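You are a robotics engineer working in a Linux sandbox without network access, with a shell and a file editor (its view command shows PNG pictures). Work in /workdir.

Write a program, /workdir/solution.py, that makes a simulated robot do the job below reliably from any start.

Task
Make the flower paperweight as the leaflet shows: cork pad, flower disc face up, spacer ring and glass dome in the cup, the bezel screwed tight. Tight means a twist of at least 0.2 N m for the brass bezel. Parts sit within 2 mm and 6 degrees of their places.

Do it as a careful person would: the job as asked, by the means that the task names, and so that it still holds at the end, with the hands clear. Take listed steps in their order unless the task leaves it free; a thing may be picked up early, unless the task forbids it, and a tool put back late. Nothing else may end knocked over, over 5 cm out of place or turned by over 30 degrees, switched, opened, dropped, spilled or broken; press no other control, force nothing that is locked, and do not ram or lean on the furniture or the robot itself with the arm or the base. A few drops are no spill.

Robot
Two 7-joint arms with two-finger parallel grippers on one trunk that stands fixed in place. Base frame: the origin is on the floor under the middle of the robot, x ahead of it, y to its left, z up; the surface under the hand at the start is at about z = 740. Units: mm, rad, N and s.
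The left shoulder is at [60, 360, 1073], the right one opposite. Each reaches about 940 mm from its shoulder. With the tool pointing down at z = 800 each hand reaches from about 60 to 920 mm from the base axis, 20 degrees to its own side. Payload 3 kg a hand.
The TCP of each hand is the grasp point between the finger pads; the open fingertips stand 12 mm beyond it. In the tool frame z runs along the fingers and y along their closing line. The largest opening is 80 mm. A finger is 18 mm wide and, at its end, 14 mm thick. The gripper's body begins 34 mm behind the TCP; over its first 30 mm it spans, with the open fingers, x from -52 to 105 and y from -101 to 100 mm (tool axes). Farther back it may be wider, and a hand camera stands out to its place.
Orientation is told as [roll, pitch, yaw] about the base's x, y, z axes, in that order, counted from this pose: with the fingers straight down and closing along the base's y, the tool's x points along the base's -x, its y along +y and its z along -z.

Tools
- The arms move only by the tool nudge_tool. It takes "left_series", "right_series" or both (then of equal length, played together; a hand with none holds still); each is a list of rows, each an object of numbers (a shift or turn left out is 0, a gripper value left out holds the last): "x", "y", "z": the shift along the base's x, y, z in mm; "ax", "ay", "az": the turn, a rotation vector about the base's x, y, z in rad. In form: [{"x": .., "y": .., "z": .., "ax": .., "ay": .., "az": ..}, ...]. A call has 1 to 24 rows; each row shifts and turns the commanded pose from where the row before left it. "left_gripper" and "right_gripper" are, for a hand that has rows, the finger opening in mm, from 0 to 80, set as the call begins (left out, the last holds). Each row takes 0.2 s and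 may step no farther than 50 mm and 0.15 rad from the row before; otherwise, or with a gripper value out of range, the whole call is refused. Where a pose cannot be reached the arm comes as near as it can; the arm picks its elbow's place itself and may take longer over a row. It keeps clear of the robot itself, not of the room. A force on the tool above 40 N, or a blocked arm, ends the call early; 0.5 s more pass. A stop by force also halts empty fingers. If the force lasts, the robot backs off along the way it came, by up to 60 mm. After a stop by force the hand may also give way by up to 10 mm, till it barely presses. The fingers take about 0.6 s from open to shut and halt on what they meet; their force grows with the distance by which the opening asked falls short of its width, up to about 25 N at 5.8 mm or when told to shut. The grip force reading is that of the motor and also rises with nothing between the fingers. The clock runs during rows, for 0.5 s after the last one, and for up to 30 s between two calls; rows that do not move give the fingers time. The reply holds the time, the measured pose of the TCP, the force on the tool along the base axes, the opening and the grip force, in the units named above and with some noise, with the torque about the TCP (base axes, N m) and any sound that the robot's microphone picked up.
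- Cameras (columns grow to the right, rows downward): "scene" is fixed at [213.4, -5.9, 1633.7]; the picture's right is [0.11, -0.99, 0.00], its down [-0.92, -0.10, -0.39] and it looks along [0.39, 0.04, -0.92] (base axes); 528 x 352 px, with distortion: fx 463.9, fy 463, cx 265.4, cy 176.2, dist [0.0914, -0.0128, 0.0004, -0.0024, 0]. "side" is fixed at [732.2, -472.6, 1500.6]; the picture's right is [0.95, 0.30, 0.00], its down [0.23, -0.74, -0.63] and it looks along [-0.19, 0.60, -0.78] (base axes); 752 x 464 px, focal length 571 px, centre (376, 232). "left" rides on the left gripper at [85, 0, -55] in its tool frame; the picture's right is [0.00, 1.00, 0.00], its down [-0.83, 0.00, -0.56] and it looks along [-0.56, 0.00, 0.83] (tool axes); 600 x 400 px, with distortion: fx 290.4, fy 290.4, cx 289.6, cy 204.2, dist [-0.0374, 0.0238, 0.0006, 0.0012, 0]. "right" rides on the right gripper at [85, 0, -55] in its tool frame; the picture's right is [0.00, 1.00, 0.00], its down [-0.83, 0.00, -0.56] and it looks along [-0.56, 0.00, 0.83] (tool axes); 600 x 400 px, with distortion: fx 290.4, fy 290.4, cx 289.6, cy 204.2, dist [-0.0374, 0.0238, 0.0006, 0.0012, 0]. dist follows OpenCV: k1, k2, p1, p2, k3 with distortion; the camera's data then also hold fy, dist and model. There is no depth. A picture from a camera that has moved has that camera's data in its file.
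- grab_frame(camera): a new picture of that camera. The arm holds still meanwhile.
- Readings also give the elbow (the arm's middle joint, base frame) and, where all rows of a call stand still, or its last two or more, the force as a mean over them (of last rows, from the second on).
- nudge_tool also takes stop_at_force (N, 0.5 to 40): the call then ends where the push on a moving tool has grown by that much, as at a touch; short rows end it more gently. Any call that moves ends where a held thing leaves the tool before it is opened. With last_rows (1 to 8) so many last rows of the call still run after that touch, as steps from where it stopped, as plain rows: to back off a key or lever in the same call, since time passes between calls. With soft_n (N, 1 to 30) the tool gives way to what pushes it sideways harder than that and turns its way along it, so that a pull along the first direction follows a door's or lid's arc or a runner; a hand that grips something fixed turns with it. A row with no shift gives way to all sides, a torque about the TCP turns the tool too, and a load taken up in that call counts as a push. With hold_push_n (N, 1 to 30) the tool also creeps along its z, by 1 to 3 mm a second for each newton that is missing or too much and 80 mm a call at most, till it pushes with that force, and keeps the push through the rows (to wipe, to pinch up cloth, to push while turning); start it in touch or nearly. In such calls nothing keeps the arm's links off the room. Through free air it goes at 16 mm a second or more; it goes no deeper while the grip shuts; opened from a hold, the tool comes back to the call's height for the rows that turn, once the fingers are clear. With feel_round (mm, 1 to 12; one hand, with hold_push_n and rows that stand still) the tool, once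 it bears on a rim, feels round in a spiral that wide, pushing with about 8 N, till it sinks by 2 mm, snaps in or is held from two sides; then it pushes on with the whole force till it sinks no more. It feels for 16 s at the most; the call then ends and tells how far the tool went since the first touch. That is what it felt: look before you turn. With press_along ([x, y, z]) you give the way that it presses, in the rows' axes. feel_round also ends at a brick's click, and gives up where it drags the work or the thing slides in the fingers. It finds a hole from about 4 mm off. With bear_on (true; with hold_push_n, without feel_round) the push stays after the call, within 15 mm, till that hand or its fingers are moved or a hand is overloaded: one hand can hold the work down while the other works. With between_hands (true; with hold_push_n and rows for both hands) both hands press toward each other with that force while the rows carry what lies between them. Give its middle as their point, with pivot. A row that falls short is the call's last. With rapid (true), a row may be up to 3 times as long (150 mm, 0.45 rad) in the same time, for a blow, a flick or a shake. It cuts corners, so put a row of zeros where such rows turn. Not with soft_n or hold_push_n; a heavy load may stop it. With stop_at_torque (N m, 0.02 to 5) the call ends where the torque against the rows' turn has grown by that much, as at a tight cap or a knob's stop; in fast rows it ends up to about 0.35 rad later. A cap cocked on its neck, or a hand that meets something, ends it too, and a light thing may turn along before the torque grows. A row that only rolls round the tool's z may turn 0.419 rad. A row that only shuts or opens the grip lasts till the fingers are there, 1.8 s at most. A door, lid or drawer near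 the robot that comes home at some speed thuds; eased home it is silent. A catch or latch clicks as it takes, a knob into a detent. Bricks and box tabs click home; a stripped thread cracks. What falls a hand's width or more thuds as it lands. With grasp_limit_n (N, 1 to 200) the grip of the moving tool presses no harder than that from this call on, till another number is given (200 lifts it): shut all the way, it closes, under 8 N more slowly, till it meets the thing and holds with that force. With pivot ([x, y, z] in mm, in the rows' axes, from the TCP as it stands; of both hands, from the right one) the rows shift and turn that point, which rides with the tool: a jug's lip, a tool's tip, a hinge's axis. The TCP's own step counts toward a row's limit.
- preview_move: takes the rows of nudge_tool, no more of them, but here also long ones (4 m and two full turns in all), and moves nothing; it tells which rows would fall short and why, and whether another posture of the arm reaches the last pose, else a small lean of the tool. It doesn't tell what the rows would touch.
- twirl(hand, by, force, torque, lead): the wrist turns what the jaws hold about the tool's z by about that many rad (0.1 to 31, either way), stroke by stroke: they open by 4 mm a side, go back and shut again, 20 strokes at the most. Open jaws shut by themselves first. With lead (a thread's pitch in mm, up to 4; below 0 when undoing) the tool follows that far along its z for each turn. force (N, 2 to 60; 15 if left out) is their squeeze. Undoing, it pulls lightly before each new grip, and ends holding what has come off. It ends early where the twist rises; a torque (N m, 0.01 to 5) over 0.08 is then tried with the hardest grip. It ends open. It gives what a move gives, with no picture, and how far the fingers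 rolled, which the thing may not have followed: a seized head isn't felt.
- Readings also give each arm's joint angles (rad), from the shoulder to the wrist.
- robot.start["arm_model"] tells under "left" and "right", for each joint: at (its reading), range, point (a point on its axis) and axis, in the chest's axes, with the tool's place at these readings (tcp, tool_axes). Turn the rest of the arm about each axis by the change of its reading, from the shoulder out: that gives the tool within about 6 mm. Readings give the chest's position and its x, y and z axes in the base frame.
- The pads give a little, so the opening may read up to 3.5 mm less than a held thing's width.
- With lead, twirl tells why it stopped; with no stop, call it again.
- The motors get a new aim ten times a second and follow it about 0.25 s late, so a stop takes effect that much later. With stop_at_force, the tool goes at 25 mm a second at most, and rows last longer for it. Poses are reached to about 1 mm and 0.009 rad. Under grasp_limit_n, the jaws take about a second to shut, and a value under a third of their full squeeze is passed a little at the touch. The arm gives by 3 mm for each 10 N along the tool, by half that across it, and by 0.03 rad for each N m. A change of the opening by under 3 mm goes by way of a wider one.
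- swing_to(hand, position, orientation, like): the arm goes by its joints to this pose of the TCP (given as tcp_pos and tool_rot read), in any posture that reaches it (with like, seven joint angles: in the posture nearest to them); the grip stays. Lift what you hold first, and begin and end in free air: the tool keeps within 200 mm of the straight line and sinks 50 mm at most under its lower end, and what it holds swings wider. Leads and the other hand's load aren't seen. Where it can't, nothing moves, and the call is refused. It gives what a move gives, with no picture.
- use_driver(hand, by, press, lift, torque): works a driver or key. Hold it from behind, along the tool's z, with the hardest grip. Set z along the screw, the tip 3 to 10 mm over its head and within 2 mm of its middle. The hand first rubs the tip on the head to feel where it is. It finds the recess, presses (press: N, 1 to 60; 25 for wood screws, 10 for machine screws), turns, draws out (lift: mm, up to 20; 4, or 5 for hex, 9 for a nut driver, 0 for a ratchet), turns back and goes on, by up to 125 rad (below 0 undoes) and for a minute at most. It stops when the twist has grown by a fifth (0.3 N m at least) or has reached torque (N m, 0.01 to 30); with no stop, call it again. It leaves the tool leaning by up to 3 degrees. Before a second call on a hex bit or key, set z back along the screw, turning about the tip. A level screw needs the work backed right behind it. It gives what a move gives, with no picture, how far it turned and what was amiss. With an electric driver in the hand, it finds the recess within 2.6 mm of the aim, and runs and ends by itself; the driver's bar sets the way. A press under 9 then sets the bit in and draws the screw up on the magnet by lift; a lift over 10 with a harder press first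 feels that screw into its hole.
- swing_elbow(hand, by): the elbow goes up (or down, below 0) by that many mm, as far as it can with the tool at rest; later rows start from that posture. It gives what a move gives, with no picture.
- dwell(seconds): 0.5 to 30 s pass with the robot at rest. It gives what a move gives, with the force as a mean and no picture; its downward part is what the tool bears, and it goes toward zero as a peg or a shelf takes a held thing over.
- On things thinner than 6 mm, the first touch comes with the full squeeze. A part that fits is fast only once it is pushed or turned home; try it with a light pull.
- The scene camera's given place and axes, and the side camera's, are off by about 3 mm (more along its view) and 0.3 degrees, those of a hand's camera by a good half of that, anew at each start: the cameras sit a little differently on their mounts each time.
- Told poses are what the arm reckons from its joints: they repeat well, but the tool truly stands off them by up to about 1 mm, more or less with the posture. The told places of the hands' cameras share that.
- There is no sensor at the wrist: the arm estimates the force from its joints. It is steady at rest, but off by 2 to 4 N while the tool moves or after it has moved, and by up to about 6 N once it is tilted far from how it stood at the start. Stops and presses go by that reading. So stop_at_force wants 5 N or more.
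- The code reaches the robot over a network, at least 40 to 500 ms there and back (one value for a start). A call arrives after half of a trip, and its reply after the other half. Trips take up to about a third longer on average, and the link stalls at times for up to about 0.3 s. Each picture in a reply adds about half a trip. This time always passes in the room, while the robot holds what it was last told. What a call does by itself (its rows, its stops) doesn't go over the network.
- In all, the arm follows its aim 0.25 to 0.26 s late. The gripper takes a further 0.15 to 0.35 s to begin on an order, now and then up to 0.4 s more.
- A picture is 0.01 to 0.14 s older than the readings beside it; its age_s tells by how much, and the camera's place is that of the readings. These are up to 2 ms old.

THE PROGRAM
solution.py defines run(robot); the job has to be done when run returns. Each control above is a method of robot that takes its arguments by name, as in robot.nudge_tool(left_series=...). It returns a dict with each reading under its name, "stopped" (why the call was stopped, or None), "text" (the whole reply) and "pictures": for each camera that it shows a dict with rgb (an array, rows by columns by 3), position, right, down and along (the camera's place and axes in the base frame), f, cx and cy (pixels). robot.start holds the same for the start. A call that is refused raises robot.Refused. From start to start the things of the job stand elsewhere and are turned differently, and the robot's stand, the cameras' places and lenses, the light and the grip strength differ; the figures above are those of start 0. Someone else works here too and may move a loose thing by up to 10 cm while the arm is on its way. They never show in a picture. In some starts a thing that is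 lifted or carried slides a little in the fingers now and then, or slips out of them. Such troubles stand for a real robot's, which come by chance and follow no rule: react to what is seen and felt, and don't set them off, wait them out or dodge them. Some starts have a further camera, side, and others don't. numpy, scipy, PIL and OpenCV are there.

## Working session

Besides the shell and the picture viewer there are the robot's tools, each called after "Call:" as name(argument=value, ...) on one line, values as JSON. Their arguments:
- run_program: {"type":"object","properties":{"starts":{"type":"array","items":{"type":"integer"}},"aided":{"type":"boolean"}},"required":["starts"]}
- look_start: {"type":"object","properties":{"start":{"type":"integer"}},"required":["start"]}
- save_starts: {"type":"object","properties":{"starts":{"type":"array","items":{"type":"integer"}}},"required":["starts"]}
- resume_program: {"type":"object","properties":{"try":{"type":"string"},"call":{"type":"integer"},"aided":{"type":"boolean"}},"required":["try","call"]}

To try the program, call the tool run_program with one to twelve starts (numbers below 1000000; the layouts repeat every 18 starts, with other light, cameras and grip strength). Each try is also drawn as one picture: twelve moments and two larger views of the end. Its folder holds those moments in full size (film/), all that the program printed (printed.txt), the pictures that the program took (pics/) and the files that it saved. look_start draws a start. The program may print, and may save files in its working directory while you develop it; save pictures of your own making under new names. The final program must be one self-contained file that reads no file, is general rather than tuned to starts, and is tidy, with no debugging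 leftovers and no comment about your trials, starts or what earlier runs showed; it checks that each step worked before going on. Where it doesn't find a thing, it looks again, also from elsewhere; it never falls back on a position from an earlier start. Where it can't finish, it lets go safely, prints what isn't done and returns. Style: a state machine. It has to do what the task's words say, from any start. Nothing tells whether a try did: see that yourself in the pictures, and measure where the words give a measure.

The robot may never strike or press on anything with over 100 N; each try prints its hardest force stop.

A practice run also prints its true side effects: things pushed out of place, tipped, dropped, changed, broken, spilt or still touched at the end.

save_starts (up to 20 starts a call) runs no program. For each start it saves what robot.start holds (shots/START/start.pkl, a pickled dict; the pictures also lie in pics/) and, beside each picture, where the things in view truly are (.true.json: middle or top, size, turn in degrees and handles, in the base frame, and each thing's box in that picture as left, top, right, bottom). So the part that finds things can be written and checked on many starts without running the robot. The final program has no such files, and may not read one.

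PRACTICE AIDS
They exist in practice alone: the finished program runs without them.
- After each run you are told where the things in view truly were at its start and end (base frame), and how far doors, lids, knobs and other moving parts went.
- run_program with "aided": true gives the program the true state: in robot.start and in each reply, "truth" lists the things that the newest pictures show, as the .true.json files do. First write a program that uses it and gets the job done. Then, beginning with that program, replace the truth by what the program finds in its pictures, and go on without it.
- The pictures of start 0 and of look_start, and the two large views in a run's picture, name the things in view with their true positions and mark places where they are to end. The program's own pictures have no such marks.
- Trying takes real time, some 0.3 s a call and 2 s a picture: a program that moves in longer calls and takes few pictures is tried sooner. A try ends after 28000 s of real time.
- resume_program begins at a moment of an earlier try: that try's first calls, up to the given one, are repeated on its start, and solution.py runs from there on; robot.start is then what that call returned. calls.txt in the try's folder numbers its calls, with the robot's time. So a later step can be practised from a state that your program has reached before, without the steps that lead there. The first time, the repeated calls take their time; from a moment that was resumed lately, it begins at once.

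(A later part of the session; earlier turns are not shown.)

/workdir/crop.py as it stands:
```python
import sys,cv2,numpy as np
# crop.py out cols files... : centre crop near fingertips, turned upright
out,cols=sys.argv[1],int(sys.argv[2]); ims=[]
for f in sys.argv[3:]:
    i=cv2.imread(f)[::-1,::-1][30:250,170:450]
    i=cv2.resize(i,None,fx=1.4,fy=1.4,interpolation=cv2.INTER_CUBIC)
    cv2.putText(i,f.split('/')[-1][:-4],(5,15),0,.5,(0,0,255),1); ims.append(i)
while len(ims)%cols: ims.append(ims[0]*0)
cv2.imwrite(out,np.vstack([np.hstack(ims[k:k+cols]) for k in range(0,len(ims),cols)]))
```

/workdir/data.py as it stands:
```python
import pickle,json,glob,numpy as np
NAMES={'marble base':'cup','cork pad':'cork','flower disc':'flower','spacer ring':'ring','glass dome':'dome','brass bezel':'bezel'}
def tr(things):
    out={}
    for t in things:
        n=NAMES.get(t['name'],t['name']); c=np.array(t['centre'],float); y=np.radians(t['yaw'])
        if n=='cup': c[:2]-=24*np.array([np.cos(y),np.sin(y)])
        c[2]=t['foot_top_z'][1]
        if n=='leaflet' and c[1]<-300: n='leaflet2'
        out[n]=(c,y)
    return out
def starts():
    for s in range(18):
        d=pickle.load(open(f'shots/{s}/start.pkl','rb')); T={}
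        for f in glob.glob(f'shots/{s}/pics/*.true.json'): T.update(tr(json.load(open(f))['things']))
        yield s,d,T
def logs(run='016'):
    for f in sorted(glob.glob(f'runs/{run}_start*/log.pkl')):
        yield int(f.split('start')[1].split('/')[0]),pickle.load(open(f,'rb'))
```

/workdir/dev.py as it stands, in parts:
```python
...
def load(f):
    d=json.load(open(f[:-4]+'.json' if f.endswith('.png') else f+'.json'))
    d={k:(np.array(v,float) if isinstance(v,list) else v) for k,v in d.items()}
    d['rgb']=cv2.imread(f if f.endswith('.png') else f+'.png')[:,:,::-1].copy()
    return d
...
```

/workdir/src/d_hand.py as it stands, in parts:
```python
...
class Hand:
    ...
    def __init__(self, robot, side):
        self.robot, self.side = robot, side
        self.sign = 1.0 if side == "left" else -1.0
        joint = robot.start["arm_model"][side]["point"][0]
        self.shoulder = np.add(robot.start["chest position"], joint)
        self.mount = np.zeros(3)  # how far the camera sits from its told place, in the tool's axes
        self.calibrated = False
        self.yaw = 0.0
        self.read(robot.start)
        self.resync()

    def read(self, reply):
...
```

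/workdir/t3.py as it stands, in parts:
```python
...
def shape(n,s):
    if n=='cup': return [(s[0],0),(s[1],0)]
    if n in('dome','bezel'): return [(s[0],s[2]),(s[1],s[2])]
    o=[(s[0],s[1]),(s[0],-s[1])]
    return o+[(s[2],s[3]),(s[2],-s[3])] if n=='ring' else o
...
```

```bash
cd /workdir && cat > src/a_head.py <<'E'
"""Assemble the flower paperweight: cork pad, flower disc, spacer ring, glass dome, bezel.

Parts are found with the hand cameras and gripped with the very ends of the fingers, so that
they can be set into the cup's mouth. The bezel is turned by fingertips that press on its top:
the push pins the loose base to the table, and the fingers slip before anything is strained.
Units are mm, rad and N; places are in the robot's base frame.
"""
from dataclasses import dataclass
from itertools import product

import cv2
import numpy as np
from scipy.spatial.transform import Rotation as Rot

UP = np.array([0.0, 0.0, 1.0])
TIP = 12.0  # the fingertips stand this far beyond the TCP
FINGER = 9.0  # half a finger's width
FINGER_THICK = 14.0
TABLE = 740.0  # roughly; the fingers feel for it

E
cat > src/b_parts.py <<'E'
# ---------------------------------------------------------------- the kit

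REST_TOP, MARBLE_TOP, RIM_TOP = 12.0, 20.0, 35.0  # heights above the table
MARBLE = (-36.0, 84.0, 30.0)  # the base's two ends and half its width, from the cup's axis
LEAF = np.radians(-123.0)  # the leaflet's view from above: the leaf's way, from the name plate's


@dataclass(frozen=True)
class Part:
    """A round thing. Its place is the middle of its foot."""

    name: str
    height: float
    radius: float
    edges: tuple  # circles that show: radius, height, and which half
    colours: tuple  # bands seen from above: inner radius, outer radius, tint
    colours_at: float  # the height of those bands
    grip_width: float = 44.0
    grip_height: float = 0.0  # of the fingertips above the foot
    squeeze: float = 12.0
    seat: float = 0.0  # of the foot above the cup's rim, once it is set down there
    disc: bool = False


CUP = Part("cup", 0.0, 26.0, ((22.55, 0, "all"), (25.85, 0, "far")), ((22, 26, "brass"), (31, 48, "marble")), 0.0)
CORK = Part("cork pad", 5.0, 22.0, ((21.8, 4.5, "far"), (21.8, 0.5, "near")),
            ((0, 12, "cork"), (12, 19, "cork"), (26, 32, "table")), 4.0, grip_height=1.6, seat=-11.8, disc=True)
FLOWER = Part("flower disc", 2.0, 22.0, ((22, 2.2, "far"), (22, -0.2, "near")),
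              ((0, 8, "purple"), (16, 20, "white")), 2.0, grip_height=0.3, seat=-6.8, disc=True)
RING = Part("spacer ring", 3.0, 22.0, ((22, 3, "far"), (22, 0, "near"), (18.9, 3, "near"), (18.9, 0, "far")),
            ((19.5, 21.5, "dark line"), (19.5, 21.5, "grey")), 2.0, grip_height=0.8, seat=-4.8, disc=True)
DOME = Part("glass dome", 30.0, 22.0, ((22, 4, "near"), (19, 4, "near")),
            ((19, 22.5, "bright line"), (0, 14, "glass"), (27, 33, "table")), 3.0,
            grip_width=38.0, grip_height=9.0, squeeze=15.0, seat=-1.8)
BEZEL = Part("brass bezel", 11.5, 29.5, ((20.2, 11, "all"), (28.5, 11, "far")),
             ((22, 28, "brass"), (0, 12, "table")), 11.0, grip_width=59.0, grip_height=2.0, squeeze=200.0, seat=-2.6)
ORDER = (CORK, FLOWER, RING, DOME, BEZEL)

E
cat > src/c_vision.py <<'E'

# ---------------------------------------------------------------- seeing


def direction(angle):
    return np.stack([np.cos(angle), np.sin(angle), np.zeros_like(angle)], -1)


def wrap(angle):
    return (angle + np.pi) % (2 * np.pi) - np.pi


def at_height(point, z):
    return np.array([point[0], point[1], z], float)


def ramp(value, zero, one):
    return np.clip((value - zero) / (one - zero), 0, 1)


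def log_colour(rgb):
    """Red and blue against green, and the lightness."""
    red, green, blue = np.moveaxis(np.log(np.maximum(rgb, 0) + 8), -1, 0)
    return np.stack([red - green, blue - green, green], -1)


class View:
    """A picture with its camera. Colours are judged against the table's, which cancels the light's cast."""

    TINTS = {  # middle and spread of red and blue
        "table": (0.0, 0.0, 0.13, 0.12),
        "glass": (0.05, -0.04, 0.16, 0.16),
        "cork": (0.49, -0.57, 0.14, 0.17),
        "brass": (0.45, -1.15, 0.25, 0.45),
        "purple": (0.8, 0.62, 0.35, 0.4),
        "grey": (0.21, -0.19, 0.15, 0.16),
        "marble": (0.13, -0.33, 0.11, 0.15),
    }

    def __init__(self, picture, shift=0.0, fingers=()):
        self.rgb = np.asarray(picture["rgb"], np.float32)
        self.pos = np.array(picture["position"], float) + shift
        self.axes = np.array([picture["right"], picture["down"], picture["along"]], float)
        self.f = np.array([picture["f"], picture.get("fy", picture["f"])], float)
        self.c = np.array([picture["cx"], picture["cy"]], float)
        self.dist = np.array(picture.get("dist", np.zeros(5)), float)
        self.open = np.zeros(self.rgb.shape[:2], np.uint8)
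        self.open[2:-2, 2:-2] = 1
        for corners in fingers:
            cv2.fillConvexPoly(self.open, cv2.convexHull(self.project(corners).astype(np.int32)), 0)
        self.table = self.table_colour()
        self.field = self.edge_field()

    def project(self, points):
        d = (np.asarray(points, float) - self.pos) @ self.axes.T
        z = np.maximum(d[..., 2], 1.0)
        x, y = np.clip(d[..., 0] / z, -2, 2), np.clip(d[..., 1] / z, -2, 2)
        k1, k2, p1, p2, k3 = self.dist
        r2 = x * x + y * y
        g = 1 + r2 * (k1 + r2 * (k2 + r2 * k3))
        u = x * g + 2 * p1 * x * y + p2 * (r2 + 2 * x * x)
        v = y * g + p1 * (r2 + 2 * y * y) + 2 * p2 * x * y
        return np.stack([u, v], -1) * self.f + self.c

    def sees(self, uv):
        height, width = self.open.shape
        return self.open[np.clip(uv[..., 1], 0, height - 1).astype(int), np.clip(uv[..., 0], 0, width - 1).astype(int)] > 0

    def sample(self, uv):
        uv = np.asarray(uv, np.float32)
        return cv2.remap(self.rgb, uv[..., 0], uv[..., 1], cv2.INTER_CUBIC, borderMode=cv2.BORDER_REPLICATE)

    def table_colour(self):
        colours = log_colour(cv2.blur(self.rgb, (5, 5))[::4, ::4])[self.open[::4, ::4] > 0]
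        blueness = colours[:, 1] - colours[:, 0]
        blueness[colours[:, 0] > 0.1] = -1
        return np.median(colours[blueness > np.percentile(blueness, 95) - 0.14], 0)

    def edge_field(self):
        """Each pixel's edge direction, as the doubled angle; faint and strong edges count nearly alike."""
        smooth = cv2.GaussianBlur(self.rgb, (0, 0), 0.8)
        gx, gy = cv2.Sobel(smooth, -1, 1, 0) / 8, cv2.Sobel(smooth, -1, 0, 1) / 8
        xx, yy, xy = (gx * gx).sum(2), (gy * gy).sum(2), (gx * gy).sum(2)
        energy = xx + yy
        return np.dstack([xx - yy, 2 * xy]) * (self.open / (energy + 6 * np.sqrt(energy) + 6))[..., None]

    def tint(self, name, uv):
        """How well a sheet of pixels agrees with a tint, from 0 to 1."""
        rgb = self.sample(uv)
        red, blue, light = np.moveaxis(log_colour(rgb) - self.table, -1, 0)
        if name in ("dark line", "bright line"):
            ridge = light - cv2.GaussianBlur(light, (0, 0), 4.0 / CELL)
            return ramp(ridge if name == "bright line" else -ridge, 0.02, 0.15)
        mid_red, mid_blue, wide_red, wide_blue = self.TINTS["grey" if name == "white" else name]
        match = np.exp(-(((red - mid_red) / wide_red) ** 2 + ((blue - mid_blue) / wide_blue) ** 2) ** 2)
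        if name == "white":
            match *= ramp(light, -0.1, 0.2)
        glare = ramp(rgb[..., :2].min(-1), 235, 250)
        return np.maximum(match, glare * {"white": 1.0, "brass": 0.5, "marble": 0.3}.get(name, 0.0))


@dataclass
class Pose:
    place: np.ndarray
    normal: np.ndarray
    share: float  # of the outline that lies on edges

    @property
    def tilt(self):
        return np.arccos(min(self.normal[2], 1.0))


def outline(view, place, edges, normal=UP, count=96):
    """Offsets and tangents of the circles that the camera sees of a round thing."""
    to_camera = view.pos - place
    a = to_camera - normal * (to_camera @ normal)
    a /= np.linalg.norm(a)
    angles = (np.arange(count) + 0.5) * 2 * np.pi / count
    radial = np.outer(np.cos(angles), a) + np.outer(np.sin(angles), np.cross(normal, a))
    offsets, tangents = [], []
    for radius, height, half in edges:
        near = radial @ to_camera > radius
        keep = {"all": near | ~near, "far": ~near, "near": near}[half]
        offsets.append(radius * radial[keep] + height * normal)
        tangents.append(np.cross(normal, radial[keep]))
    return np.vstack(offsets), np.vstack(tangents)


def nearest_edges(view, points, tangents, reach):
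    """Per outline point: its pixel, the way across the outline, how far off the edge lies, and its strength."""
    uv = view.project(points)
    along = view.project(points + 0.1 * tangents) - uv
    along /= np.linalg.norm(along, axis=1, keepdims=True) + 1e-9
    across = along[:, ::-1] * [1, -1]
    steps = np.arange(-reach - 0.75, reach + 0.76, 0.25)
    grid = uv[:, None] + steps[None, :, None] * across[:, None]
    colour = sum(view.sample(grid + s * along[:, None]) for s in (-1.2, 0, 1.2)) / 3
    slope, steps = np.linalg.norm(colour[:, 6:] - colour[:, :-6], axis=2), steps[3:-3]
    rows = np.arange(len(uv))
    k = np.argmax(slope * np.exp(-0.5 * (steps / reach) ** 2), 1)
    for _ in range(4):
        k = np.clip(k, 1, len(steps) - 2)
        low, mid, high = slope[rows, k - 1], slope[rows, k], slope[rows, k + 1]
        peak = mid >= np.maximum(low, high)
        k = k + np.where(high > low, 1, -1) * ~peak
    good = peak & (mid > 6) & view.sees(uv)
    offset = steps[k] + 0.125 * (low - high) / np.minimum(low - 2 * mid + high, -1e-3)
    return uv, across, offset * good, good * np.minimum(mid / 30, 1)


def fit_outline(view, place, edges, normal=UP, free=3):
    """Pull the outline onto the picture's edges: along x and y (free 2), z too (3), and by tilting (5)."""
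    place = np.array(place, float)
    for reach in (3, 2, 1.5, 1.5):
        offsets, tangents = outline(view, place, edges, normal)
        uv, across, off, strength = nearest_edges(view, place + offsets, tangents, reach)
        moves = [np.broadcast_to(axis, offsets.shape) for axis in np.eye(3)]
        moves += [np.cross(axis, offsets) / 20 for axis in np.eye(3)[:2]]
        slopes = np.stack([((view.project(place + offsets + 0.05 * m) - uv) * across).sum(1) / 0.05 for m in moves[:free]], 1)
        step, weight = np.zeros(5), strength
        for scale in np.linspace(reach, max(reach / 4, 0.4), 6):
            step[:free] = np.linalg.solve(slopes.T @ (slopes * weight[:, None]) + 0.01 * np.eye(free), slopes.T @ (weight * off))
            miss = off - slopes @ step[:free]
            weight = strength / (1 + (miss / scale) ** 2) ** 2
        place += step[:3]
        normal = Rot.from_rotvec([step[3] / 20, step[4] / 20, 0]).apply(normal)
    hits = np.sum((strength > 0) & (np.abs(miss) < 0.7))
    return Pose(place, normal, hits / max(view.sees(uv).sum(), 0.7 * len(uv)))


def locate(view, guess, edges, span=7.0, heights=(0.0,), normals=(UP,), free=3):
    """The pose, within span of the guess, in which the outline agrees best with the picture."""
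    steps = np.arange(-span, span + 0.01, 0.5)
    places = guess + np.stack(np.meshgrid(steps, steps, heights), -1).reshape(-1, 3)
    best = []
    for normal in normals:
        offsets, tangents = outline(view, guess, edges, normal, 48)
        along = view.project(guess + offsets + 0.1 * tangents) - view.project(guess + offsets)
        twice = 2 * np.arctan2(along[:, 1], along[:, 0])
        uv = view.project(places[:, None] + offsets).astype(np.float32)
        field = cv2.remap(view.field, uv[..., 0], uv[..., 1], cv2.INTER_LINEAR)
        score = -(field[..., 0] * np.cos(twice) + field[..., 1] * np.sin(twice)).mean(1)
        best.append((score.max(), places[score.argmax()], normal))
    _, place, normal = max(best, key=lambda entry: entry[0])
    return fit_outline(view, place, edges, normal, free)


CELL = 2.0
CHART = np.stack(np.meshgrid(np.arange(380, 1000, CELL), np.arange(-520, 520, CELL), [0.0], indexing="ij"), -1)[:, :, 0]


def band_mean(image, inner, outer):
    steps = np.arange(-np.ceil(outer / CELL), np.ceil(outer / CELL) + 1) * CELL
    radius = np.hypot(steps[:, None], steps)
    kernel = ramp(radius, inner - CELL / 2, inner + CELL / 2) * ramp(radius, outer + CELL / 2, outer - CELL / 2)
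    return np.maximum(cv2.filter2D(image.astype(np.float32), -1, kernel / kernel.sum()), 0)


def likeness(view, part, foot, chart=CHART):
    """How much each cell of the chart looks like the part standing at that height, and whether it is seen."""
    uv = view.project(chart + (foot + part.colours_at) * UP)
    score = np.prod([band_mean(view.tint(tint, uv), inner, outer) for inner, outer, tint in part.colours], 0)
    return score, band_mean(view.sees(uv), 0, part.radius + 2) > 0.9


def candidates(views, part, foot, allowed, count=3):
    """The places that look most like the part in all the views together."""
    total, seen_by = 0.0, 0.0
    for view in views:
        score, seen = likeness(view, part, foot)
        total, seen_by = total + cv2.dilate(score * seen, np.ones((3, 3))), seen_by + seen
    score = cv2.blur(total / np.maximum(seen_by, 1.5), (3, 3)) * allowed
    for _ in range(count):
        cell = np.unravel_index(score.argmax(), score.shape)
        yield CHART[cell] + foot * UP, score[cell]
        score = score * (np.linalg.norm(CHART - CHART[cell], axis=2) > 20)


def leaflet_foot(views):
    """The line where the leaflet stands on the table: the way it faces away from us, and its distance."""
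    white, seen = 0.0, 0.0
    for view in views:
        uv = view.project(CHART + TABLE * UP)
        white, seen = white + view.tint("white", uv) * view.sees(uv), seen + view.sees(uv)
    use = (seen > 0) & (np.abs(CHART[..., 1]) < 300) & (CHART[..., 0] > 600)
    white, cells = white[use] / seen[use], CHART[use]
    best = (0.0, None)
    for away in direction(np.radians(np.arange(-20.0, 20.5))):
        rows = np.bincount((cells @ away / CELL).astype(int), white) * CELL
        rise = np.convolve(rows, np.r_[np.ones(6), -np.ones(6)] / 6, "same")
        long_enough = np.flatnonzero(rise > 110)
        if len(long_enough):
            k = long_enough[0] + np.argmax(rise[long_enough[0]:long_enough[0] + 10])
            best = max(best, (rise[k], (away, k * CELL)), key=lambda entry: entry[0])
    return best[1]


def bare_table(views):
    """The cells of the chart that some view shows as bare table."""
    bare = 0.0
    for view in views:
        uv = view.project(CHART + TABLE * UP)
        bare = np.maximum(bare, cv2.blur(view.tint("table", uv) * view.sees(uv), (2, 2)))
    return bare > 0.5


def base_turn(views, cup):
    """The way from the cup to the name plate, from the marble's silhouette against the table."""
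    near_end, far_end, half = MARBLE
    along, across = np.linspace(near_end + 5, far_end - 5, 24), np.linspace(5 - half, half - 5, 10)
    border = np.array([(x, side * half, 0, side) for x in along for side in (-1, 1)]
                      + [(end, y, np.sign(end), 0) for y in across for end in (near_end, far_end)])
    turns = np.radians(np.arange(0, 360, 0.5))
    ahead, left = direction(turns)[:, None], direction(turns + np.pi / 2)[:, None]
    points = cup + border[:, :1] * ahead + border[:, 1:2] * left
    outward = border[:, 2:3] * ahead + border[:, 3:] * left
    score = 0.0
    for view in views:
        facing = ((view.pos - points) * outward).sum(-1, keepdims=True) > 0
        silhouette = points + np.where(facing, -RIM_TOP, MARBLE_TOP - RIM_TOP) * UP
        for gap in (1.0, 2.0, 4.0):
            outer, inner = view.project(silhouette + gap * outward), view.project(silhouette - gap * outward)
            contrast = view.tint("table", outer) - view.tint("table", inner)
            score = score + (contrast * view.sees(outer) * view.sees(inner)).mean(1)
    return wrap(turns[np.argmax(score)])


def rest_turn(views, disc):
    """The direction of the rails under a disc."""
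    turns = np.radians(np.arange(-90.0, 90.0))
    rails = np.array([(way * x, y) for way in (-1, 1) for x in range(26, 120, 3) for y in (-14, -11, -8, 8, 11, 14)])
    points = disc + rails[:, :1] * direction(turns)[:, None] + rails[:, 1:] * direction(turns + np.pi / 2)[:, None]
    score = 0.0
    for view in views:
        uv = view.project(points)
        score = score + (view.tint("cork", uv) * view.sees(uv)).mean(1)
    return turns[np.argmax(score)]


def leaf_turn(view, place):
    """The way from the flower disc's middle to the leaf."""
    turns = np.radians(np.arange(360.0))
    uv = view.project(place + FLOWER.height * UP + np.arange(8, 19, 0.5)[:, None, None] * direction(turns))
    red, blue, light = np.moveaxis(log_colour(view.sample(uv)), -1, 0)
    paper_red, paper_blue, paper_light = (np.median(channel[-4:]) for channel in (red, blue, light))
    leaf = (ramp(paper_light - light, 0.2, 0.7) * ramp(paper_blue - blue + paper_red - red, 0.0, 0.3)).sum(0)
    turn = turns[np.argmax(np.convolve(np.tile(leaf, 3), np.ones(41), "same")[360:720])]
    for _ in range(3):
        off = wrap(turns - turn)
        weight = leaf * (np.abs(off) < 0.6)
        turn += (weight @ off) / max(weight.sum(), 1e-6)
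    return wrap(turn)

E
cat > lib.py <<'E'
exec(''.join(open(f'src/{n}.py').read() for n in('a_head','b_parts','c_vision')))
from data import *
import time
PARTS={'cup':CUP,'cork':CORK,'flower':FLOWER,'ring':RING,'dome':DOME,'bezel':BEZEL}
np.set_printoptions(precision=2,suppress=True,linewidth=200)
def fing(tip,rot,w):
    R=rot@np.diag([-1,1,-1.])
    return [tip+np.array([(x*(10+2*k),s*(w/2+y*(17+16*k)),-46*k) for x in(-1,1) for y in(0,1) for k in(0,1)])@R.T for s in(-1,1)]
def lv(l): return View(l['pic'],fingers=fing(l['tip'],l['rot'],l['width']))
def sv(d,h):
    R=Rot.from_euler('xyz',d[h+'_tool_rot']); return View(d['pictures'][h],fingers=fing(np.array(d[h+'_tcp_pos'])-12*UP,R.as_matrix(),80))
def foot(T,n): return T[n][0]-PARTS[n].height*UP
E
cat > t5.py <<'E'
from lib import *
sets=[]
for s,log in logs():
    T={}
    for l in log[:2][::-1]: T.update(tr(l['truth'].values()))
    sets.append((f'r{s}',[lv(l) for l in log[:4 if s!=12 else 2]],T))
for s,d,T in starts(): sets.append((f's{s}',[sv(d,h) for h in('left','right')],T))
for name,views,T in sets:
    t0=time.time()
    lf=leaflet_foot(views); allowed=(CHART@lf[0]<lf[1]-15) if lf else 1
    out=f'{name} L{lf and (round(np.degrees(np.arctan2(lf[0][1],lf[0][0]))),lf[1])} '
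    for n,p in PARTS.items():
        f=foot(T,n); c=list(candidates(views,p,f[2],allowed,2))
        out+=f'| {n[:2]} {np.linalg.norm(c[0][0]-f):3.0f} {c[0][1]:.2f} {c[1][1]:.2f} '
    out+=f'| {np.degrees(wrap(base_turn(views,T["cup"][0])-T["cup"][1])):.1f} {np.degrees(wrap(rest_turn(views,foot(T,"ring"))-T["ring"][1]-np.pi/2)):.0f} t{time.time()-t0:.1f}'
    print(out)
v=sets[0][1][0]; im=v.rgb.copy(); im[v.open==0]=im[v.open==0]*.6+[100,0,0]
v=lv(log[4]); im2=v.rgb.copy(); im2[v.open==0]=im2[v.open==0]*.6+[100,0,0]
cv2.imwrite('pics/g.png',np.hstack([im,im2])[::-1,::-1,::-1])
E
python t5.py
```

```text
r1 L(0, np.float64(802.0)) | cu   3 0.16 0.10 | co   4 0.52 0.23 | fl   3 0.83 0.01 | ri   4 0.44 0.23 | do   4 0.47 0.17 | be   2 0.45 0.12 | 4.0 2 t2.6
r11 L(0, np.float64(856.0)) | cu   3 0.18 0.13 | co   2 0.41 0.29 | fl   3 0.91 0.02 | ri   3 0.42 0.27 | do   3 0.47 0.19 | be   3 0.91 0.22 | -1.5 0 t2.5
r12 L(0, np.float64(752.0)) | cu   4 0.12 0.07 | co   1 0.49 0.22 | fl   1 0.83 0.01 | ri   1 0.49 0.25 | do   1 0.48 0.16 | be   3 0.19 0.15 | -4.0 -1 t1.1
r4 L(0, np.float64(900.0)) | cu   2 0.28 0.12 | co   1 0.39 0.23 | fl   0 0.92 0.01 | ri   2 0.46 0.26 | do   1 0.50 0.19 | be   1 0.69 0.21 | 0.0 0 t2.0
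r7 L(0, np.float64(802.0)) | cu   1 0.19 0.11 | co   1 0.38 0.21 | fl   1 0.55 0.02 | ri   2 0.43 0.22 | do   2 0.43 0.20 | be   1 0.77 0.19 | 0.0 1 t1.9
r9 L(0, np.float64(800.0)) | cu   2 0.21 0.11 | co   2 0.50 0.26 | fl   1 0.51 0.01 | ri   4 0.42 0.26 | do   1 0.47 0.18 | be   3 0.63 0.18 | 1.0 2 t1.9
s0 L(0, np.float64(748.0)) | cu   2 0.16 0.11 | co   2 0.33 0.16 | fl  19 0.00 0.00 | ri   3 0.40 0.17 | do   2 0.34 0.16 | be   4 0.60 0.16 | -0.5 0 t1.1
s1 L(0, np.float64(806.0)) | cu   5 0.14 0.12 | co   2 0.48 0.22 | fl   3 0.86 0.01 | ri   4 0.25 0.23 | do   4 0.46 0.14 | be   4 0.60 0.12 | 4.5 3 t1.2
s2 L(0, np.float64(756.0)) | cu   4 0.23 0.10 | co   1 0.35 0.22 | fl   4 0.57 0.01 | ri   4 0.41 0.19 | do   6 0.41 0.16 | be   3 0.91 0.19 | -1.0 3 t1.0
s3 L(0, np.float64(854.0)) | cu   2 0.17 0.11 | co   2 0.43 0.21 | fl   1 0.55 0.01 | ri   2 0.37 0.15 | do   1 0.32 0.15 | be   3 0.56 0.19 | 0.5 0 t1.2
s4 L(0, np.float64(900.0)) | cu   2 0.22 0.11 | co   1 0.39 0.23 | fl   2 0.89 0.01 | ri   2 0.27 0.22 | do   1 0.51 0.15 | be   3 0.53 0.19 | 0.5 0 t1.2
s5 L(0, np.float64(752.0)) | cu   2 0.16 0.09 | co   0 0.33 0.15 | fl   1 0.53 0.01 | ri   3 0.32 0.18 | do   1 0.49 0.14 | be   3 0.57 0.13 | 1.0 0 t1.5
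s6 L(0, np.float64(758.0)) | cu   3 0.18 0.10 | co   1 0.44 0.17 | fl   2 0.55 0.01 | ri   2 0.33 0.15 | do 303 0.17 0.15 | be 158 0.14 0.12 | -2.5 1 t1.3
s7 L(0, np.float64(804.0)) | cu   1 0.19 0.10 | co   3 0.27 0.19 | fl   2 0.56 0.01 | ri   1 0.44 0.21 | do   2 0.43 0.13 | be   1 0.54 0.12 | 0.0 0 t1.5
s8 L(0, np.float64(854.0)) | cu   3 0.19 0.15 | co   2 0.31 0.18 | fl   3 0.60 0.01 | ri   2 0.27 0.20 | do   2 0.43 0.15 | be   2 0.93 0.17 | -3.5 0 t1.4
s9 L(0, np.float64(798.0)) | cu   2 0.21 0.12 | co   2 0.39 0.21 | fl   1 0.74 0.01 | ri   3 0.32 0.22 | do   2 0.33 0.15 | be   3 0.62 0.13 | 1.0 1 t1.6
s10 L(0, np.float64(850.0)) | cu  11 0.13 0.10 | co   1 0.43 0.26 | fl   2 0.82 0.03 | ri   1 0.31 0.23 | do   1 0.43 0.14 | be   1 0.81 0.20 | -2.0 0 t1.5
s11 L(0, np.float64(854.0)) | cu   7 0.16 0.13 | co   4 0.31 0.29 | fl   1 0.52 0.01 | ri   3 0.32 0.24 | do   3 0.48 0.16 | be   3 0.90 0.18 | 1.0 0 t1.5
s12 L(0, np.float64(752.0)) | cu   2 0.18 0.08 | co   1 0.33 0.16 | fl   1 0.57 0.01 | ri   1 0.29 0.18 | do   1 0.48 0.13 | be   1 0.64 0.12 | -1.0 -1 t1.5
s13 L(0, np.float64(750.0)) | cu   2 0.17 0.11 | co   2 0.40 0.17 | fl   2 0.53 0.01 | ri   2 0.33 0.16 | do   2 0.36 0.16 | be   3 0.92 0.22 | 0.0 0 t1.6
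s14 L(0, np.float64(904.0)) | cu   4 0.14 0.10 | co   1 0.31 0.16 | fl   1 0.85 0.02 | ri   3 0.28 0.26 | do   2 0.31 0.15 | be   5 0.61 0.22 | -1.0 0 t1.5
s15 L(1, np.float64(796.0)) | cu   3 0.18 0.09 | co   6 0.33 0.24 | fl   5 0.55 0.01 | ri   8 0.32 0.16 | do   2 0.44 0.11 | be 293 0.14 0.11 | -2.0 1 t1.5
s16 L(0, np.float64(908.0)) | cu   2 0.13 0.08 | co   1 0.40 0.25 | fl   2 0.82 0.03 | ri   3 0.27 0.26 | do   3 0.35 0.14 | be   3 0.89 0.18 | -1.0 1 t1.6
s17 L(0, np.float64(800.0)) | cu   2 0.19 0.10 | co   0 0.39 0.22 | fl   2 0.82 0.02 | ri   4 0.25 0.23 | do   2 0.37 0.15 | be   4 0.55 0.19 | 0.0 1 t1.7[ WARN:0@39.766] global loadsave.cpp:1063 imwrite_ Unsupported depth image for selected encoder is fallbacked to CV_8U.
```

View /workdir/pics/g.png

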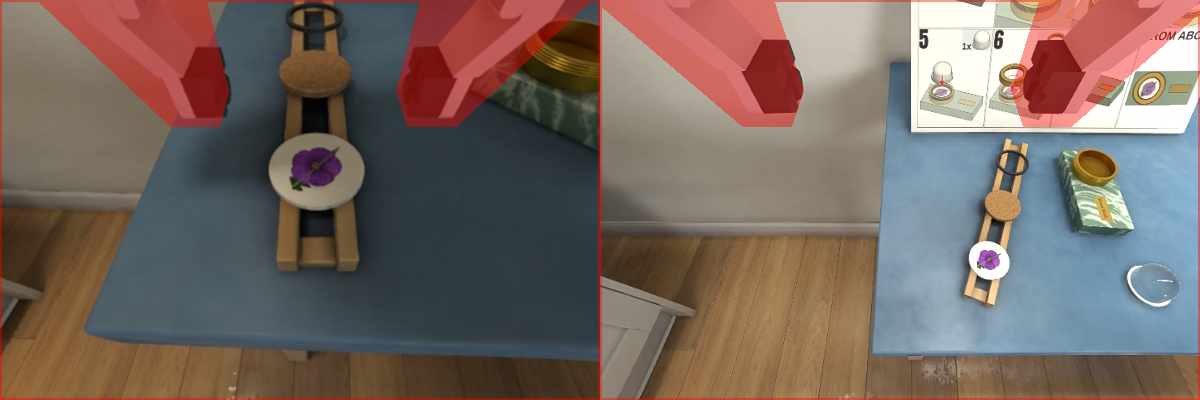

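```bash
cd /workdir && cat > t6.py <<'E'
from lib import *
sets=[]
for s,log in logs():
    T={}
    for l in log[:2][::-1]: T.update(tr(l['truth'].values()))
    sets.append((f'r{s}',[lv(l) for l in log[:4 if s!=12 else 2]],T))
for s,d,T in starts(): sets.append((f's{s}',[sv(d,h) for h in('left','right')],T))
R={n:([],[]) for n in PARTS}
for name,views,T in sets:
    lf=leaflet_foot(views); allowed=(CHART@lf[0]<lf[1]-15) if lf else 1
    for n,p in PARTS.items():
        f=foot(T,n)
        for z in ([f[2]] if not p.disc else [740,752,760]):
          for c,sc in candidates(views,p,z,allowed,3):
            fits=[locate(v,c,p.edges,span=6,free=2) for v in views if v.sees(v.project(c+p.radius*direction(np.arange(8)*np.pi/4))).all()]
            if not fits: continue
            sh=sorted([q.share for q in fits])[::-1]; m=np.mean([q.place for q in fits],0)
            spread=max(np.linalg.norm(q.place-m) for q in fits)
            e=np.linalg.norm((m-f)[:2])
            R[n][0 if e<8 and z==f[2] else 1].append((sc,sh[0],np.mean(sh),spread,len(sh),e,z))
pickle.dump(R,open('R.pkl','wb'))
for n,(a,b) in R.items():
    a=np.array(a);b=np.array(b); print(n,len(a),len(b))
    print(' true ',np.percentile(a[:,:4],[0,10,50,100],axis=0).T.ravel(), 'err',a[:,5].max())
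    far=b[b[:,5]>25]; print(' false',np.percentile(far[:,:3],[50,90,100],axis=0).T.ravel(),'prod true',np.sort(a[:,0]*a[:,2]**2)[:3],'false',np.sort(far[:,0]*far[:,2]**2)[-3:])
E
time python t6.py
```

```text
cup 24 47
 true  [0.12 0.13 0.18 0.28 0.57 0.73 0.96 1.   0.53 0.68 0.89 0.99 0.   0.   1.39 3.47] err 4.713921722777238
 false [0.09 0.1  0.12 0.42 0.49 0.53 0.4  0.44 0.45] prod true [0.06 0.07 0.07] false [0.02 0.02 0.02]
cork 26 187
 true  [0.19 0.29 0.39 0.52 0.58 0.72 0.88 0.99 0.48 0.68 0.84 0.92 0.   0.   0.65 5.2 ] err 7.304543394055288
 false [0.19 0.28 0.3  0.38 0.47 0.53 0.38 0.46 0.51] prod true [0.05 0.05 0.18] false [0.04 0.05 0.06]
flower 22 182
 true  [0.51 0.53 0.67 0.92 0.86 1.   1.   1.   0.86 0.92 1.   1.   0.   0.   0.24 3.8 ] err 5.127164248779534
 false [0.01 0.04 0.13 0.38 0.5  0.5  0.34 0.5  0.5 ] prod true [0.41 0.51 0.51] false [0.   0.   0.01]
ring 24 188
 true  [0.25 0.27 0.33 0.49 0.61 0.65 0.81 0.94 0.61 0.65 0.73 0.84 0.   0.   0.82 4.04] err 7.00408144029479
 false [0.21 0.25 0.35 0.4  0.5  0.58 0.38 0.49 0.53] prod true [0.12 0.12 0.12] false [0.07 0.07 0.07]
dome 24 48
 true  [0.14 0.32 0.43 0.51 0.46 0.73 1.   1.   0.42 0.61 0.99 1.   0.   0.   1.19 5.4 ] err 7.150177392363355
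 false [0.15 0.18 0.2  0.34 0.46 0.61 0.3  0.42 0.52] prod true [0.02 0.17 0.18] false [0.03 0.04 0.04]
bezel 22 50
 true  [0.19 0.53 0.63 0.93 0.98 1.   1.   1.   0.98 0.98 1.   1.   0.   0.   0.   3.7 ] err 5.005238117045262
 false [0.17 0.2  0.22 0.28 0.38 0.53 0.23 0.34 0.48] prod true [0.18 0.45 0.53] false [0.02 0.02 0.03]
real	1m34.789s
user	1m28.994s
sys	0m4.272s
```

```bash
cd /workdir && cat > t7.py <<'E'
from lib import *
TILTS=[UP]+[Rot.from_rotvec(t*direction(a)).apply(UP) for t in(0.17,0.34) for a in np.arange(8)*np.pi/4]
for s,log in logs():
    out=f'{s:2} '
    for l in log[4:]:
        n=NAMES[l['tag']]; p=PARTS[n]; T=tr(l['truth'].values()); v=lv(l); f=foot(T,n)
        t0=time.time();q=locate(v,f+[3,-4,0],p.edges,span=9,heights=(-2,0,2)); q5=fit_outline(v,q.place,p.edges,free=5)
        st=np.arange(-50,50.1,CELL); ch=np.stack(np.meshgrid(q.place[0]+st,q.place[1]+st,[0.],indexing='ij'),-1)[:,:,0]
        lk=likeness(v,p,q.place[2],ch)[0][25,25]
        out+=f'|{n[:2]} {q.share:.2f} {lk:.2f} {np.round(q.place-f,1)} {np.degrees(q5.tilt):.1f} '
        if n=='flower': out+=f'leaf {np.degrees(wrap(leaf_turn(v,q.place)-T[n][1])):.1f} '
        if n=='cup': out+=f'base {np.degrees(wrap(base_turn([v],q.place)-T[n][1])):.1f} '
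    print(out,round(time.time()-t0,2))
E
time python t7.py
```

```text
 1 |fl 0.96 0.77 [-2.4 -1.9  3.8] 0.4 leaf -128.4 |co 0.85 0.71 [-2.1 -2.   3.2] 0.1 |ri 0.93 0.64 [-1.9 -2.8  3.3] 0.1 |cu 0.96 0.15 [-2.2 -2.1  3.4] 0.2 base -0.5 |do 0.95 0.34 [ 0.8 -2.8 -0.7] 0.3 |be 0.99 0.88 [ 1.6 -2.  -0.5] 0.1  0.06
11 |fl 1.00 0.74 [-2.4 -0.4  4.8] 0.3 leaf -128.9 |co 0.98 0.61 [-2.5 -0.3  4.3] 0.4 |ri 0.94 0.59 [-2.4  0.1  4.2] 0.2 |cu 1.00 0.19 [-3.5  1.2  4.1] 0.0 base -0.5 |do 0.91 0.41 [-3.4  1.1  4.8] 2.7 |be 0.99 0.95 [-2.6  0.4  4.9] 0.2  0.05
12 |fl 1.00 0.82 [-0.3 -0.3  1.7] 0.7 leaf -129.8 |co 0.86 0.70 [-0.8 -0.4  1.1] 0.3 |ri 0.89 0.35 [0.  0.4 0.9] 0.1 |cu 0.98 0.12 [-1.4 -1.8  1.4] 0.3 base -0.5 |do 1.00 0.38 [-0.7 -2.5  4.2] 2.4 |be 1.00 0.57 [-0.1 -2.4  4.2] 0.3  0.07
 4 |fl 1.00 0.72 [-0.2  0.   0.4] 0.6 leaf -129.0 |co 0.97 0.63 [-0.  -0.5 -0.4] 0.4 |ri 0.87 0.55 [ 1.1  0.1 -1.1] 0.3 |cu 0.97 0.23 [ 0.8 -0.5 -0.8] 0.2 base 0.5 |do 0.88 0.48 [-0.6 -0.5  1.5] 2.2 |be 0.99 0.70 [0.8 0.2 1.3] 0.2  0.07
 7 |fl 0.98 0.52 [-1.3 -1.5  3.1] 0.4 leaf -129.1 |co 0.90 0.28 [-1.1 -1.8  2.2] 0.2 |ri 0.91 0.53 [-0.9 -1.7  2.5] 0.1 |cu 0.95 0.18 [-1.5 -0.7  2.7] 0.2 base 0.5 |do 0.99 0.30 [ 0.3 -0.   2.1] 0.7 |be 1.00 0.34 [ 0.7 -0.3  2.3] 0.2  0.04
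 9 |fl 0.99 0.72 [ 0.2 -1.9  0.2] 0.3 leaf -129.6 |co 0.78 0.65 [ 0.1 -2.5 -0.1] 0.1 |ri 0.83 0.58 [ 0.9 -2.3 -0.9] 0.2 |cu 1.00 0.19 [-0.5 -2.  -0.5] 0.2 base -0.5 |do 0.98 0.35 [-0.7  0.8 -1.7] 1.2 |be 0.99 0.90 [-0.4  1.  -1.6] 0.1  0.05
real	0m3.529s
user	0m3.416s
sys	0m0.283s
```

```bash
cd /workdir && sed -i 's/LEAF = np.radians(-123.0)/LEAF = np.radians(-129.0)/' src/b_parts.py && ls runs; for r in runs/00[6-9]* runs/01[0-5]*; do echo $r $(ls $r/pics/*.png 2>/dev/null | xargs -n1 basename | tr '\n' ' '); done
```

```text
002_start0
003_start0
004_start0
005_start0
006_start0
007_start0
008_start0
009_start0
010_start0
011_start0
012_start0
013_start0
014_start0
015_start0
016_start1
016_start11
016_start12
016_start4
016_start7
016_start9
runs/006_start0 000_left.png 000_right.png 000_scene.png 000_side.png 005_left.png 007_left.png 016_left.png 034_left.png 047_left.png 050_left.png 054_left.png 058_left.png 071_left.png 084_left.png 087_left.png 091_left.png 094_left.png 104_left.png 109_left.png 112_left.png 115_left.png
runs/007_start0 000_left.png 000_right.png 000_scene.png 000_side.png 005_left.png 007_left.png 016_left.png 030_left.png 048_left.png 052_left.png 070_left.png 085_left.png 088_left.png 099_left.png 109_left.png 114_left.png 120_left.png
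runs/008_start0 115_right.png 118_right.png 127_right.png 133_right.png 142_right.png 145_right.png 151_right.png 161_right.png
runs/009_start0 152_right.png 155_right.png 165_right.png
runs/010_start0 171_scene.png 174_scene.png 177_scene.png 180_scene.png 183_scene.png 185_right.png
runs/011_start0 172_right.png 179_right.png 187_right.png
runs/012_start0 174_right.png 187_right.png 199_right.png 211_right.png 224_right.png 236_right.png 248_right.png 260_right.png 272_right.png 284_right.png 296_right.png 309_right.png
runs/013_start0 252_right.png 267_right.png 283_right.png 298_right.png 313_right.png 328_right.png 342_right.png 357_right.png 372_right.png 388_right.png
runs/014_start0 404_right.png 417_right.png 431_right.png 444_right.png 458_right.png 472_right.png 485_right.png
runs/015_start0 504_right.png 519_right.png 534_right.png 548_right.png 563_right.png 577_right.png 592_right.png 606_right.png 621_right.png
```

```bash
cd /workdir && python crop.py pics/g.png 4 runs/008_start0/pics/{115,127,133,142,145,161}_right.png runs/009_start0/pics/{155,165}_right.png runs/012_start0/pics/{174,309}_right.png runs/015_start0/pics/621_right.png runs/007_start0/pics/109_left.png
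```

```text
(no output)
```

View /workdir/pics/g.png

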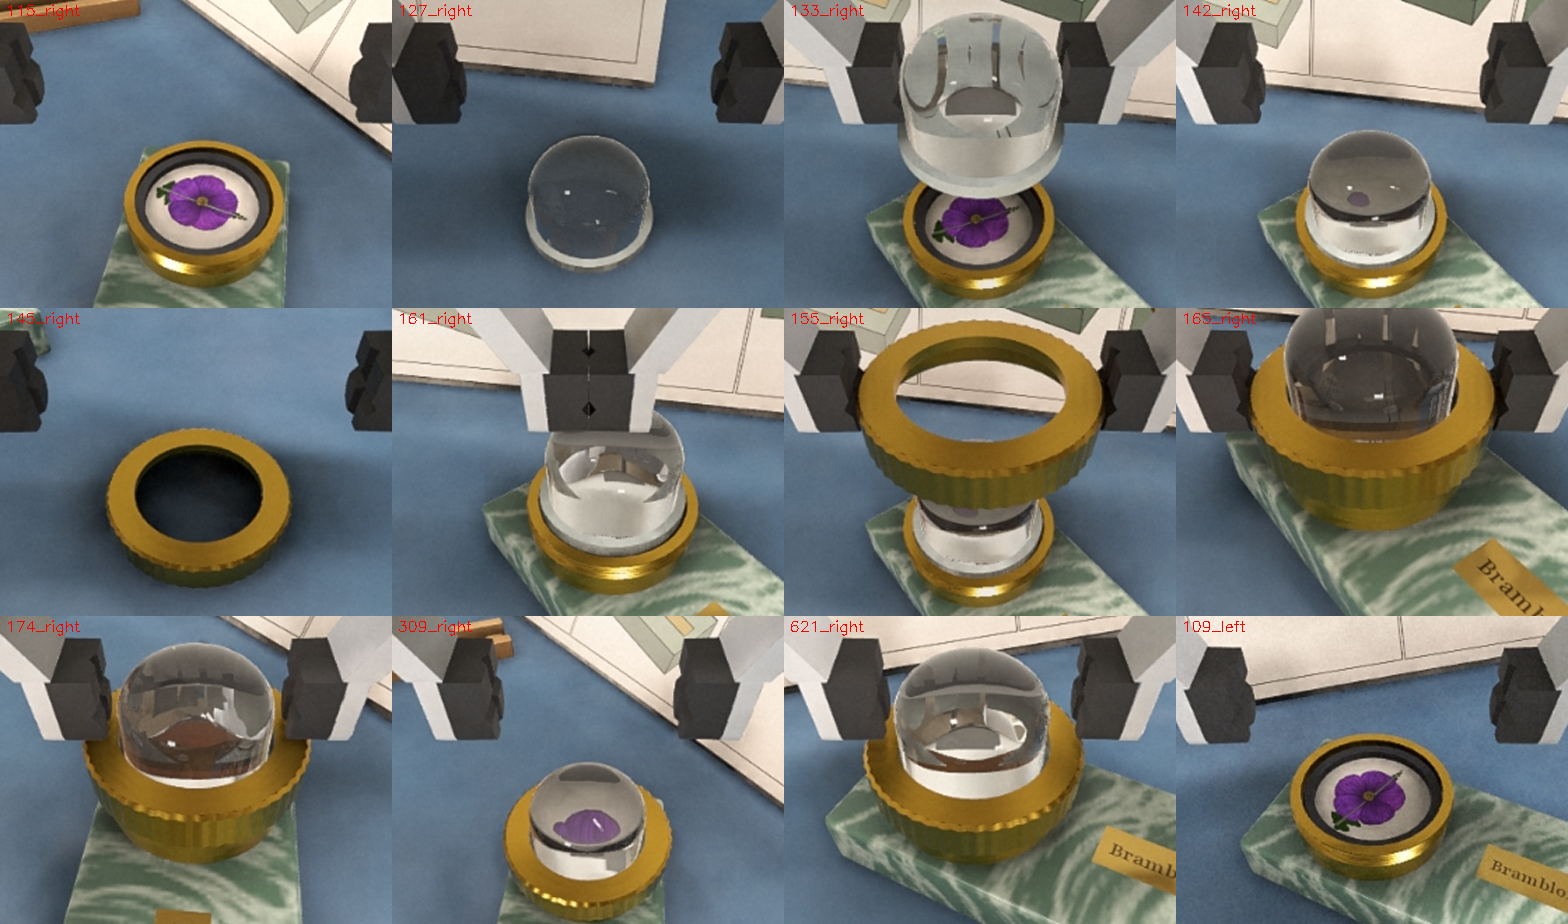

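```bash
cd /workdir && python - <<'E'
s=open('src/c_vision.py').read()
s=s.replace('''        keep = {"all": near | ~near, "far": ~near, "near": near}[half]
''','''        beside = ~near & (np.cos(angles) > -0.5)
        keep = {"all": near | ~near, "far": ~near, "near": near, "sides": beside}[half]
''')
open('src/c_vision.py','w').write(s)
E
cat > t8.py <<'E'
from lib import *
from dev import load
def V(f): return View(load(f))
cup=np.array([646.,-41,775])
M={'cup':CUP.edges,'a':((22.55,0,'near'),(22.55,0,'sides'),(25.85,0,'sides')),'b':((22.55,0,'near'),(22.55,0,'sides'),(25.85,0,'sides'),(25.6,0,'near')),
'c':((22.55,0,'near'),(25.85,0,'sides'),(19,2.2,'near')),'d':((22.55,0,'near'),(25.85,0,'sides'),(19,2.2,'near'),(22,2.2,'near')),'dome':((22,2.2,'near'),(19,2.2,'near'))}
for f in ('008_start0/pics/115','008_start0/pics/118','008_start0/pics/133','008_start0/pics/142','008_start0/pics/151','008_start0/pics/161','009_start0/pics/155'):
    v=V(f'runs/{f}_right.png'); print(f[-3:],*[f'|{k} {q.share:.2f} {np.round(q.place-cup,1)}' for k,e in M.items() for q in[locate(v,cup,e,span=6,heights=(-3,-1.5,0,1.5,3))]])
M={'bez':BEZEL.edges,'a':((20.2,11,'near'),(28.5,11,'near'),(28.5,11,'sides')),'b':((20.2,11,'near'),(28.5,11,'near')),'c':((20.2,11,'near'),(28.5,11,'sides'))}
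for f in sorted(glob.glob('runs/012_start0/pics/*png'))[::2]+['runs/012_start0/pics/309_right.png']+sorted(glob.glob('runs/015_start0/pics/*png'))[::4]:
    v=V(f); print(f[-13:-10],*[f'|{k} {q.share:.2f} {np.round(q.place-cup,1)}' for k,e in M.items() for q in[locate(v,cup-3*UP,e,span=8,heights=(-3,-1.5,0,1.5,3))]])
E
python t8.py
```

```text
115 |cup 1.00 [ 0.4 -3.8 -0.2] |a 1.00 [ 0.4 -3.8 -0.2] |b 0.97 [ 0.4 -3.9 -0.2] |c 0.77 [ 0.5 -3.7 -0.3] |d 0.61 [ 0.5 -3.7 -0.2] |dome 0.65 [ 0.2 -3.3 -4.9]
118 |cup 0.99 [-0.5 -2.1 -0.2] |a 0.99 [-0.5 -2.1 -0.1] |b 0.91 [-0.5 -2.1 -0.1] |c 0.74 [-0.5 -2.1 -0.2] |d 0.63 [-0.5 -2.1 -0.1] |dome 0.61 [-0.7 -2.6 -4.7]
133 |cup 0.69 [-0.6 -2.9 -0.2] |a 1.00 [-0.6 -2.9 -0.2] |b 0.98 [-0.7 -2.9 -0.1] |c 0.43 [-1.9 -3.  -2.6] |d 0.46 [-2.6 -3.2  0.3] |dome 0.70 [-0.6 -2.8 -4.9]
142 |cup 0.56 [ 1.7 -2.1 -1.2] |a 0.80 [ 1.7 -2.1 -1. ] |b 0.83 [-0.7 -2.9 -0.1] |c 0.77 [-0.6 -2.9 -0.2] |d 0.84 [-0.7 -2.8  0.1] |dome 0.85 [-0.5 -2.5 -0.4]
151 |cup 0.56 [ 1.7 -2.2 -0.9] |a 0.80 [ 1.6 -2.2 -0.7] |b 0.80 [-0.6 -3.   0. ] |c 0.73 [-0.5 -2.9 -0. ] |d 0.85 [-0.6 -2.8  0.2] |dome 0.91 [-0.4 -2.5 -0.2]
161 |cup 0.55 [-0.  -2.9  0.1] |a 0.73 [-0.2 -2.9 -0.1] |b 0.81 [-0.5 -2.8 -0. ] |c 0.69 [ 0.1 -2.8 -0.2] |d 0.74 [ 0.3 -2.6  0.4] |dome 0.68 [-0.4 -3.3 -2.5]
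155 |cup 0.48 [-0.7 -3.  -0.3] |a 0.70 [-0.7 -3.  -0.3] |b 0.76 [-0.8 -3.  -0.1] |c 0.72 [-0.7 -3.  -0.2] |d 0.83 [-0.8 -2.8 -0. ] |dome 0.88 [-0.8 -2.6 -0.1]
174 |bez 0.50 [-0.  -3.3 -2.2] |a 0.44 [-0.8 -4.  -1.1] |b 0.50 [-1.2 -4.5 -0.4] |c 0.68 [ 0.2 -2.9 -2.9]
199 |bez 0.52 [ 0.2 -2.5 -3.9] |a 0.62 [ 0.2 -2.5 -3.9] |b 0.73 [ 0.3 -2.3 -4.1] |c 0.68 [ 0.1 -2.6 -3.7]
224 |bez 0.49 [-0.1 -3.  -4.2] |a 0.64 [ 0.2 -2.6 -4.9] |b 0.72 [ 0.4 -2.3 -5.2] |c 0.73 [ 0.1 -2.7 -4.8]
248 |bez 0.45 [ 1.1 -2.1 -6.3] |a 0.72 [ 0.6 -2.5 -5.5] |b 0.78 [ 0.8 -2.2 -6. ] |c 0.74 [ 0.4 -2.8 -5.2]
272 |bez 0.55 [ 0.4 -2.4 -6.2] |a 0.63 [ 0.4 -2.3 -6.2] |b 0.77 [ 0.5 -2.2 -6.4] |c 0.67 [ 0.3 -2.5 -6. ]
296 |bez 0.52 [ 0.3 -2.1 -6.1] |a 0.65 [ 0.2 -2.2 -5.9] |b 0.51 [-1.2 -4.  -3.2] |c 0.71 [-0.1 -2.5 -5.5]
309 |bez 0.62 [-0.1 -2.8 -5.1] |a 0.66 [ 0.1 -2.7 -5.2] |b 0.51 [-1.7 -4.5 -1. ] |c 0.82 [-0.1 -2.9 -5.1]
504 |bez 0.51 [ 1.4  1.  -5.6] |a 0.61 [ 1.5  1.  -5.7] |b 0.42 [-2.1  1.9 -1.3] |c 0.74 [ 1.3  1.  -5.4]
563 |bez 0.53 [ 1.5  0.9 -6. ] |a 0.63 [ 1.5  0.9 -6. ] |b 0.53 [-1.3  1.7 -2.4] |c 0.73 [ 1.4  0.9 -5.8]
621 |bez 0.46 [-0.5  1.9 -3.6] |a 0.75 [ 1.6  1.3 -6.2] |b 0.86 [ 2.5  1.1 -7.3] |c 0.76 [ 1.3  1.3 -6. ]
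```

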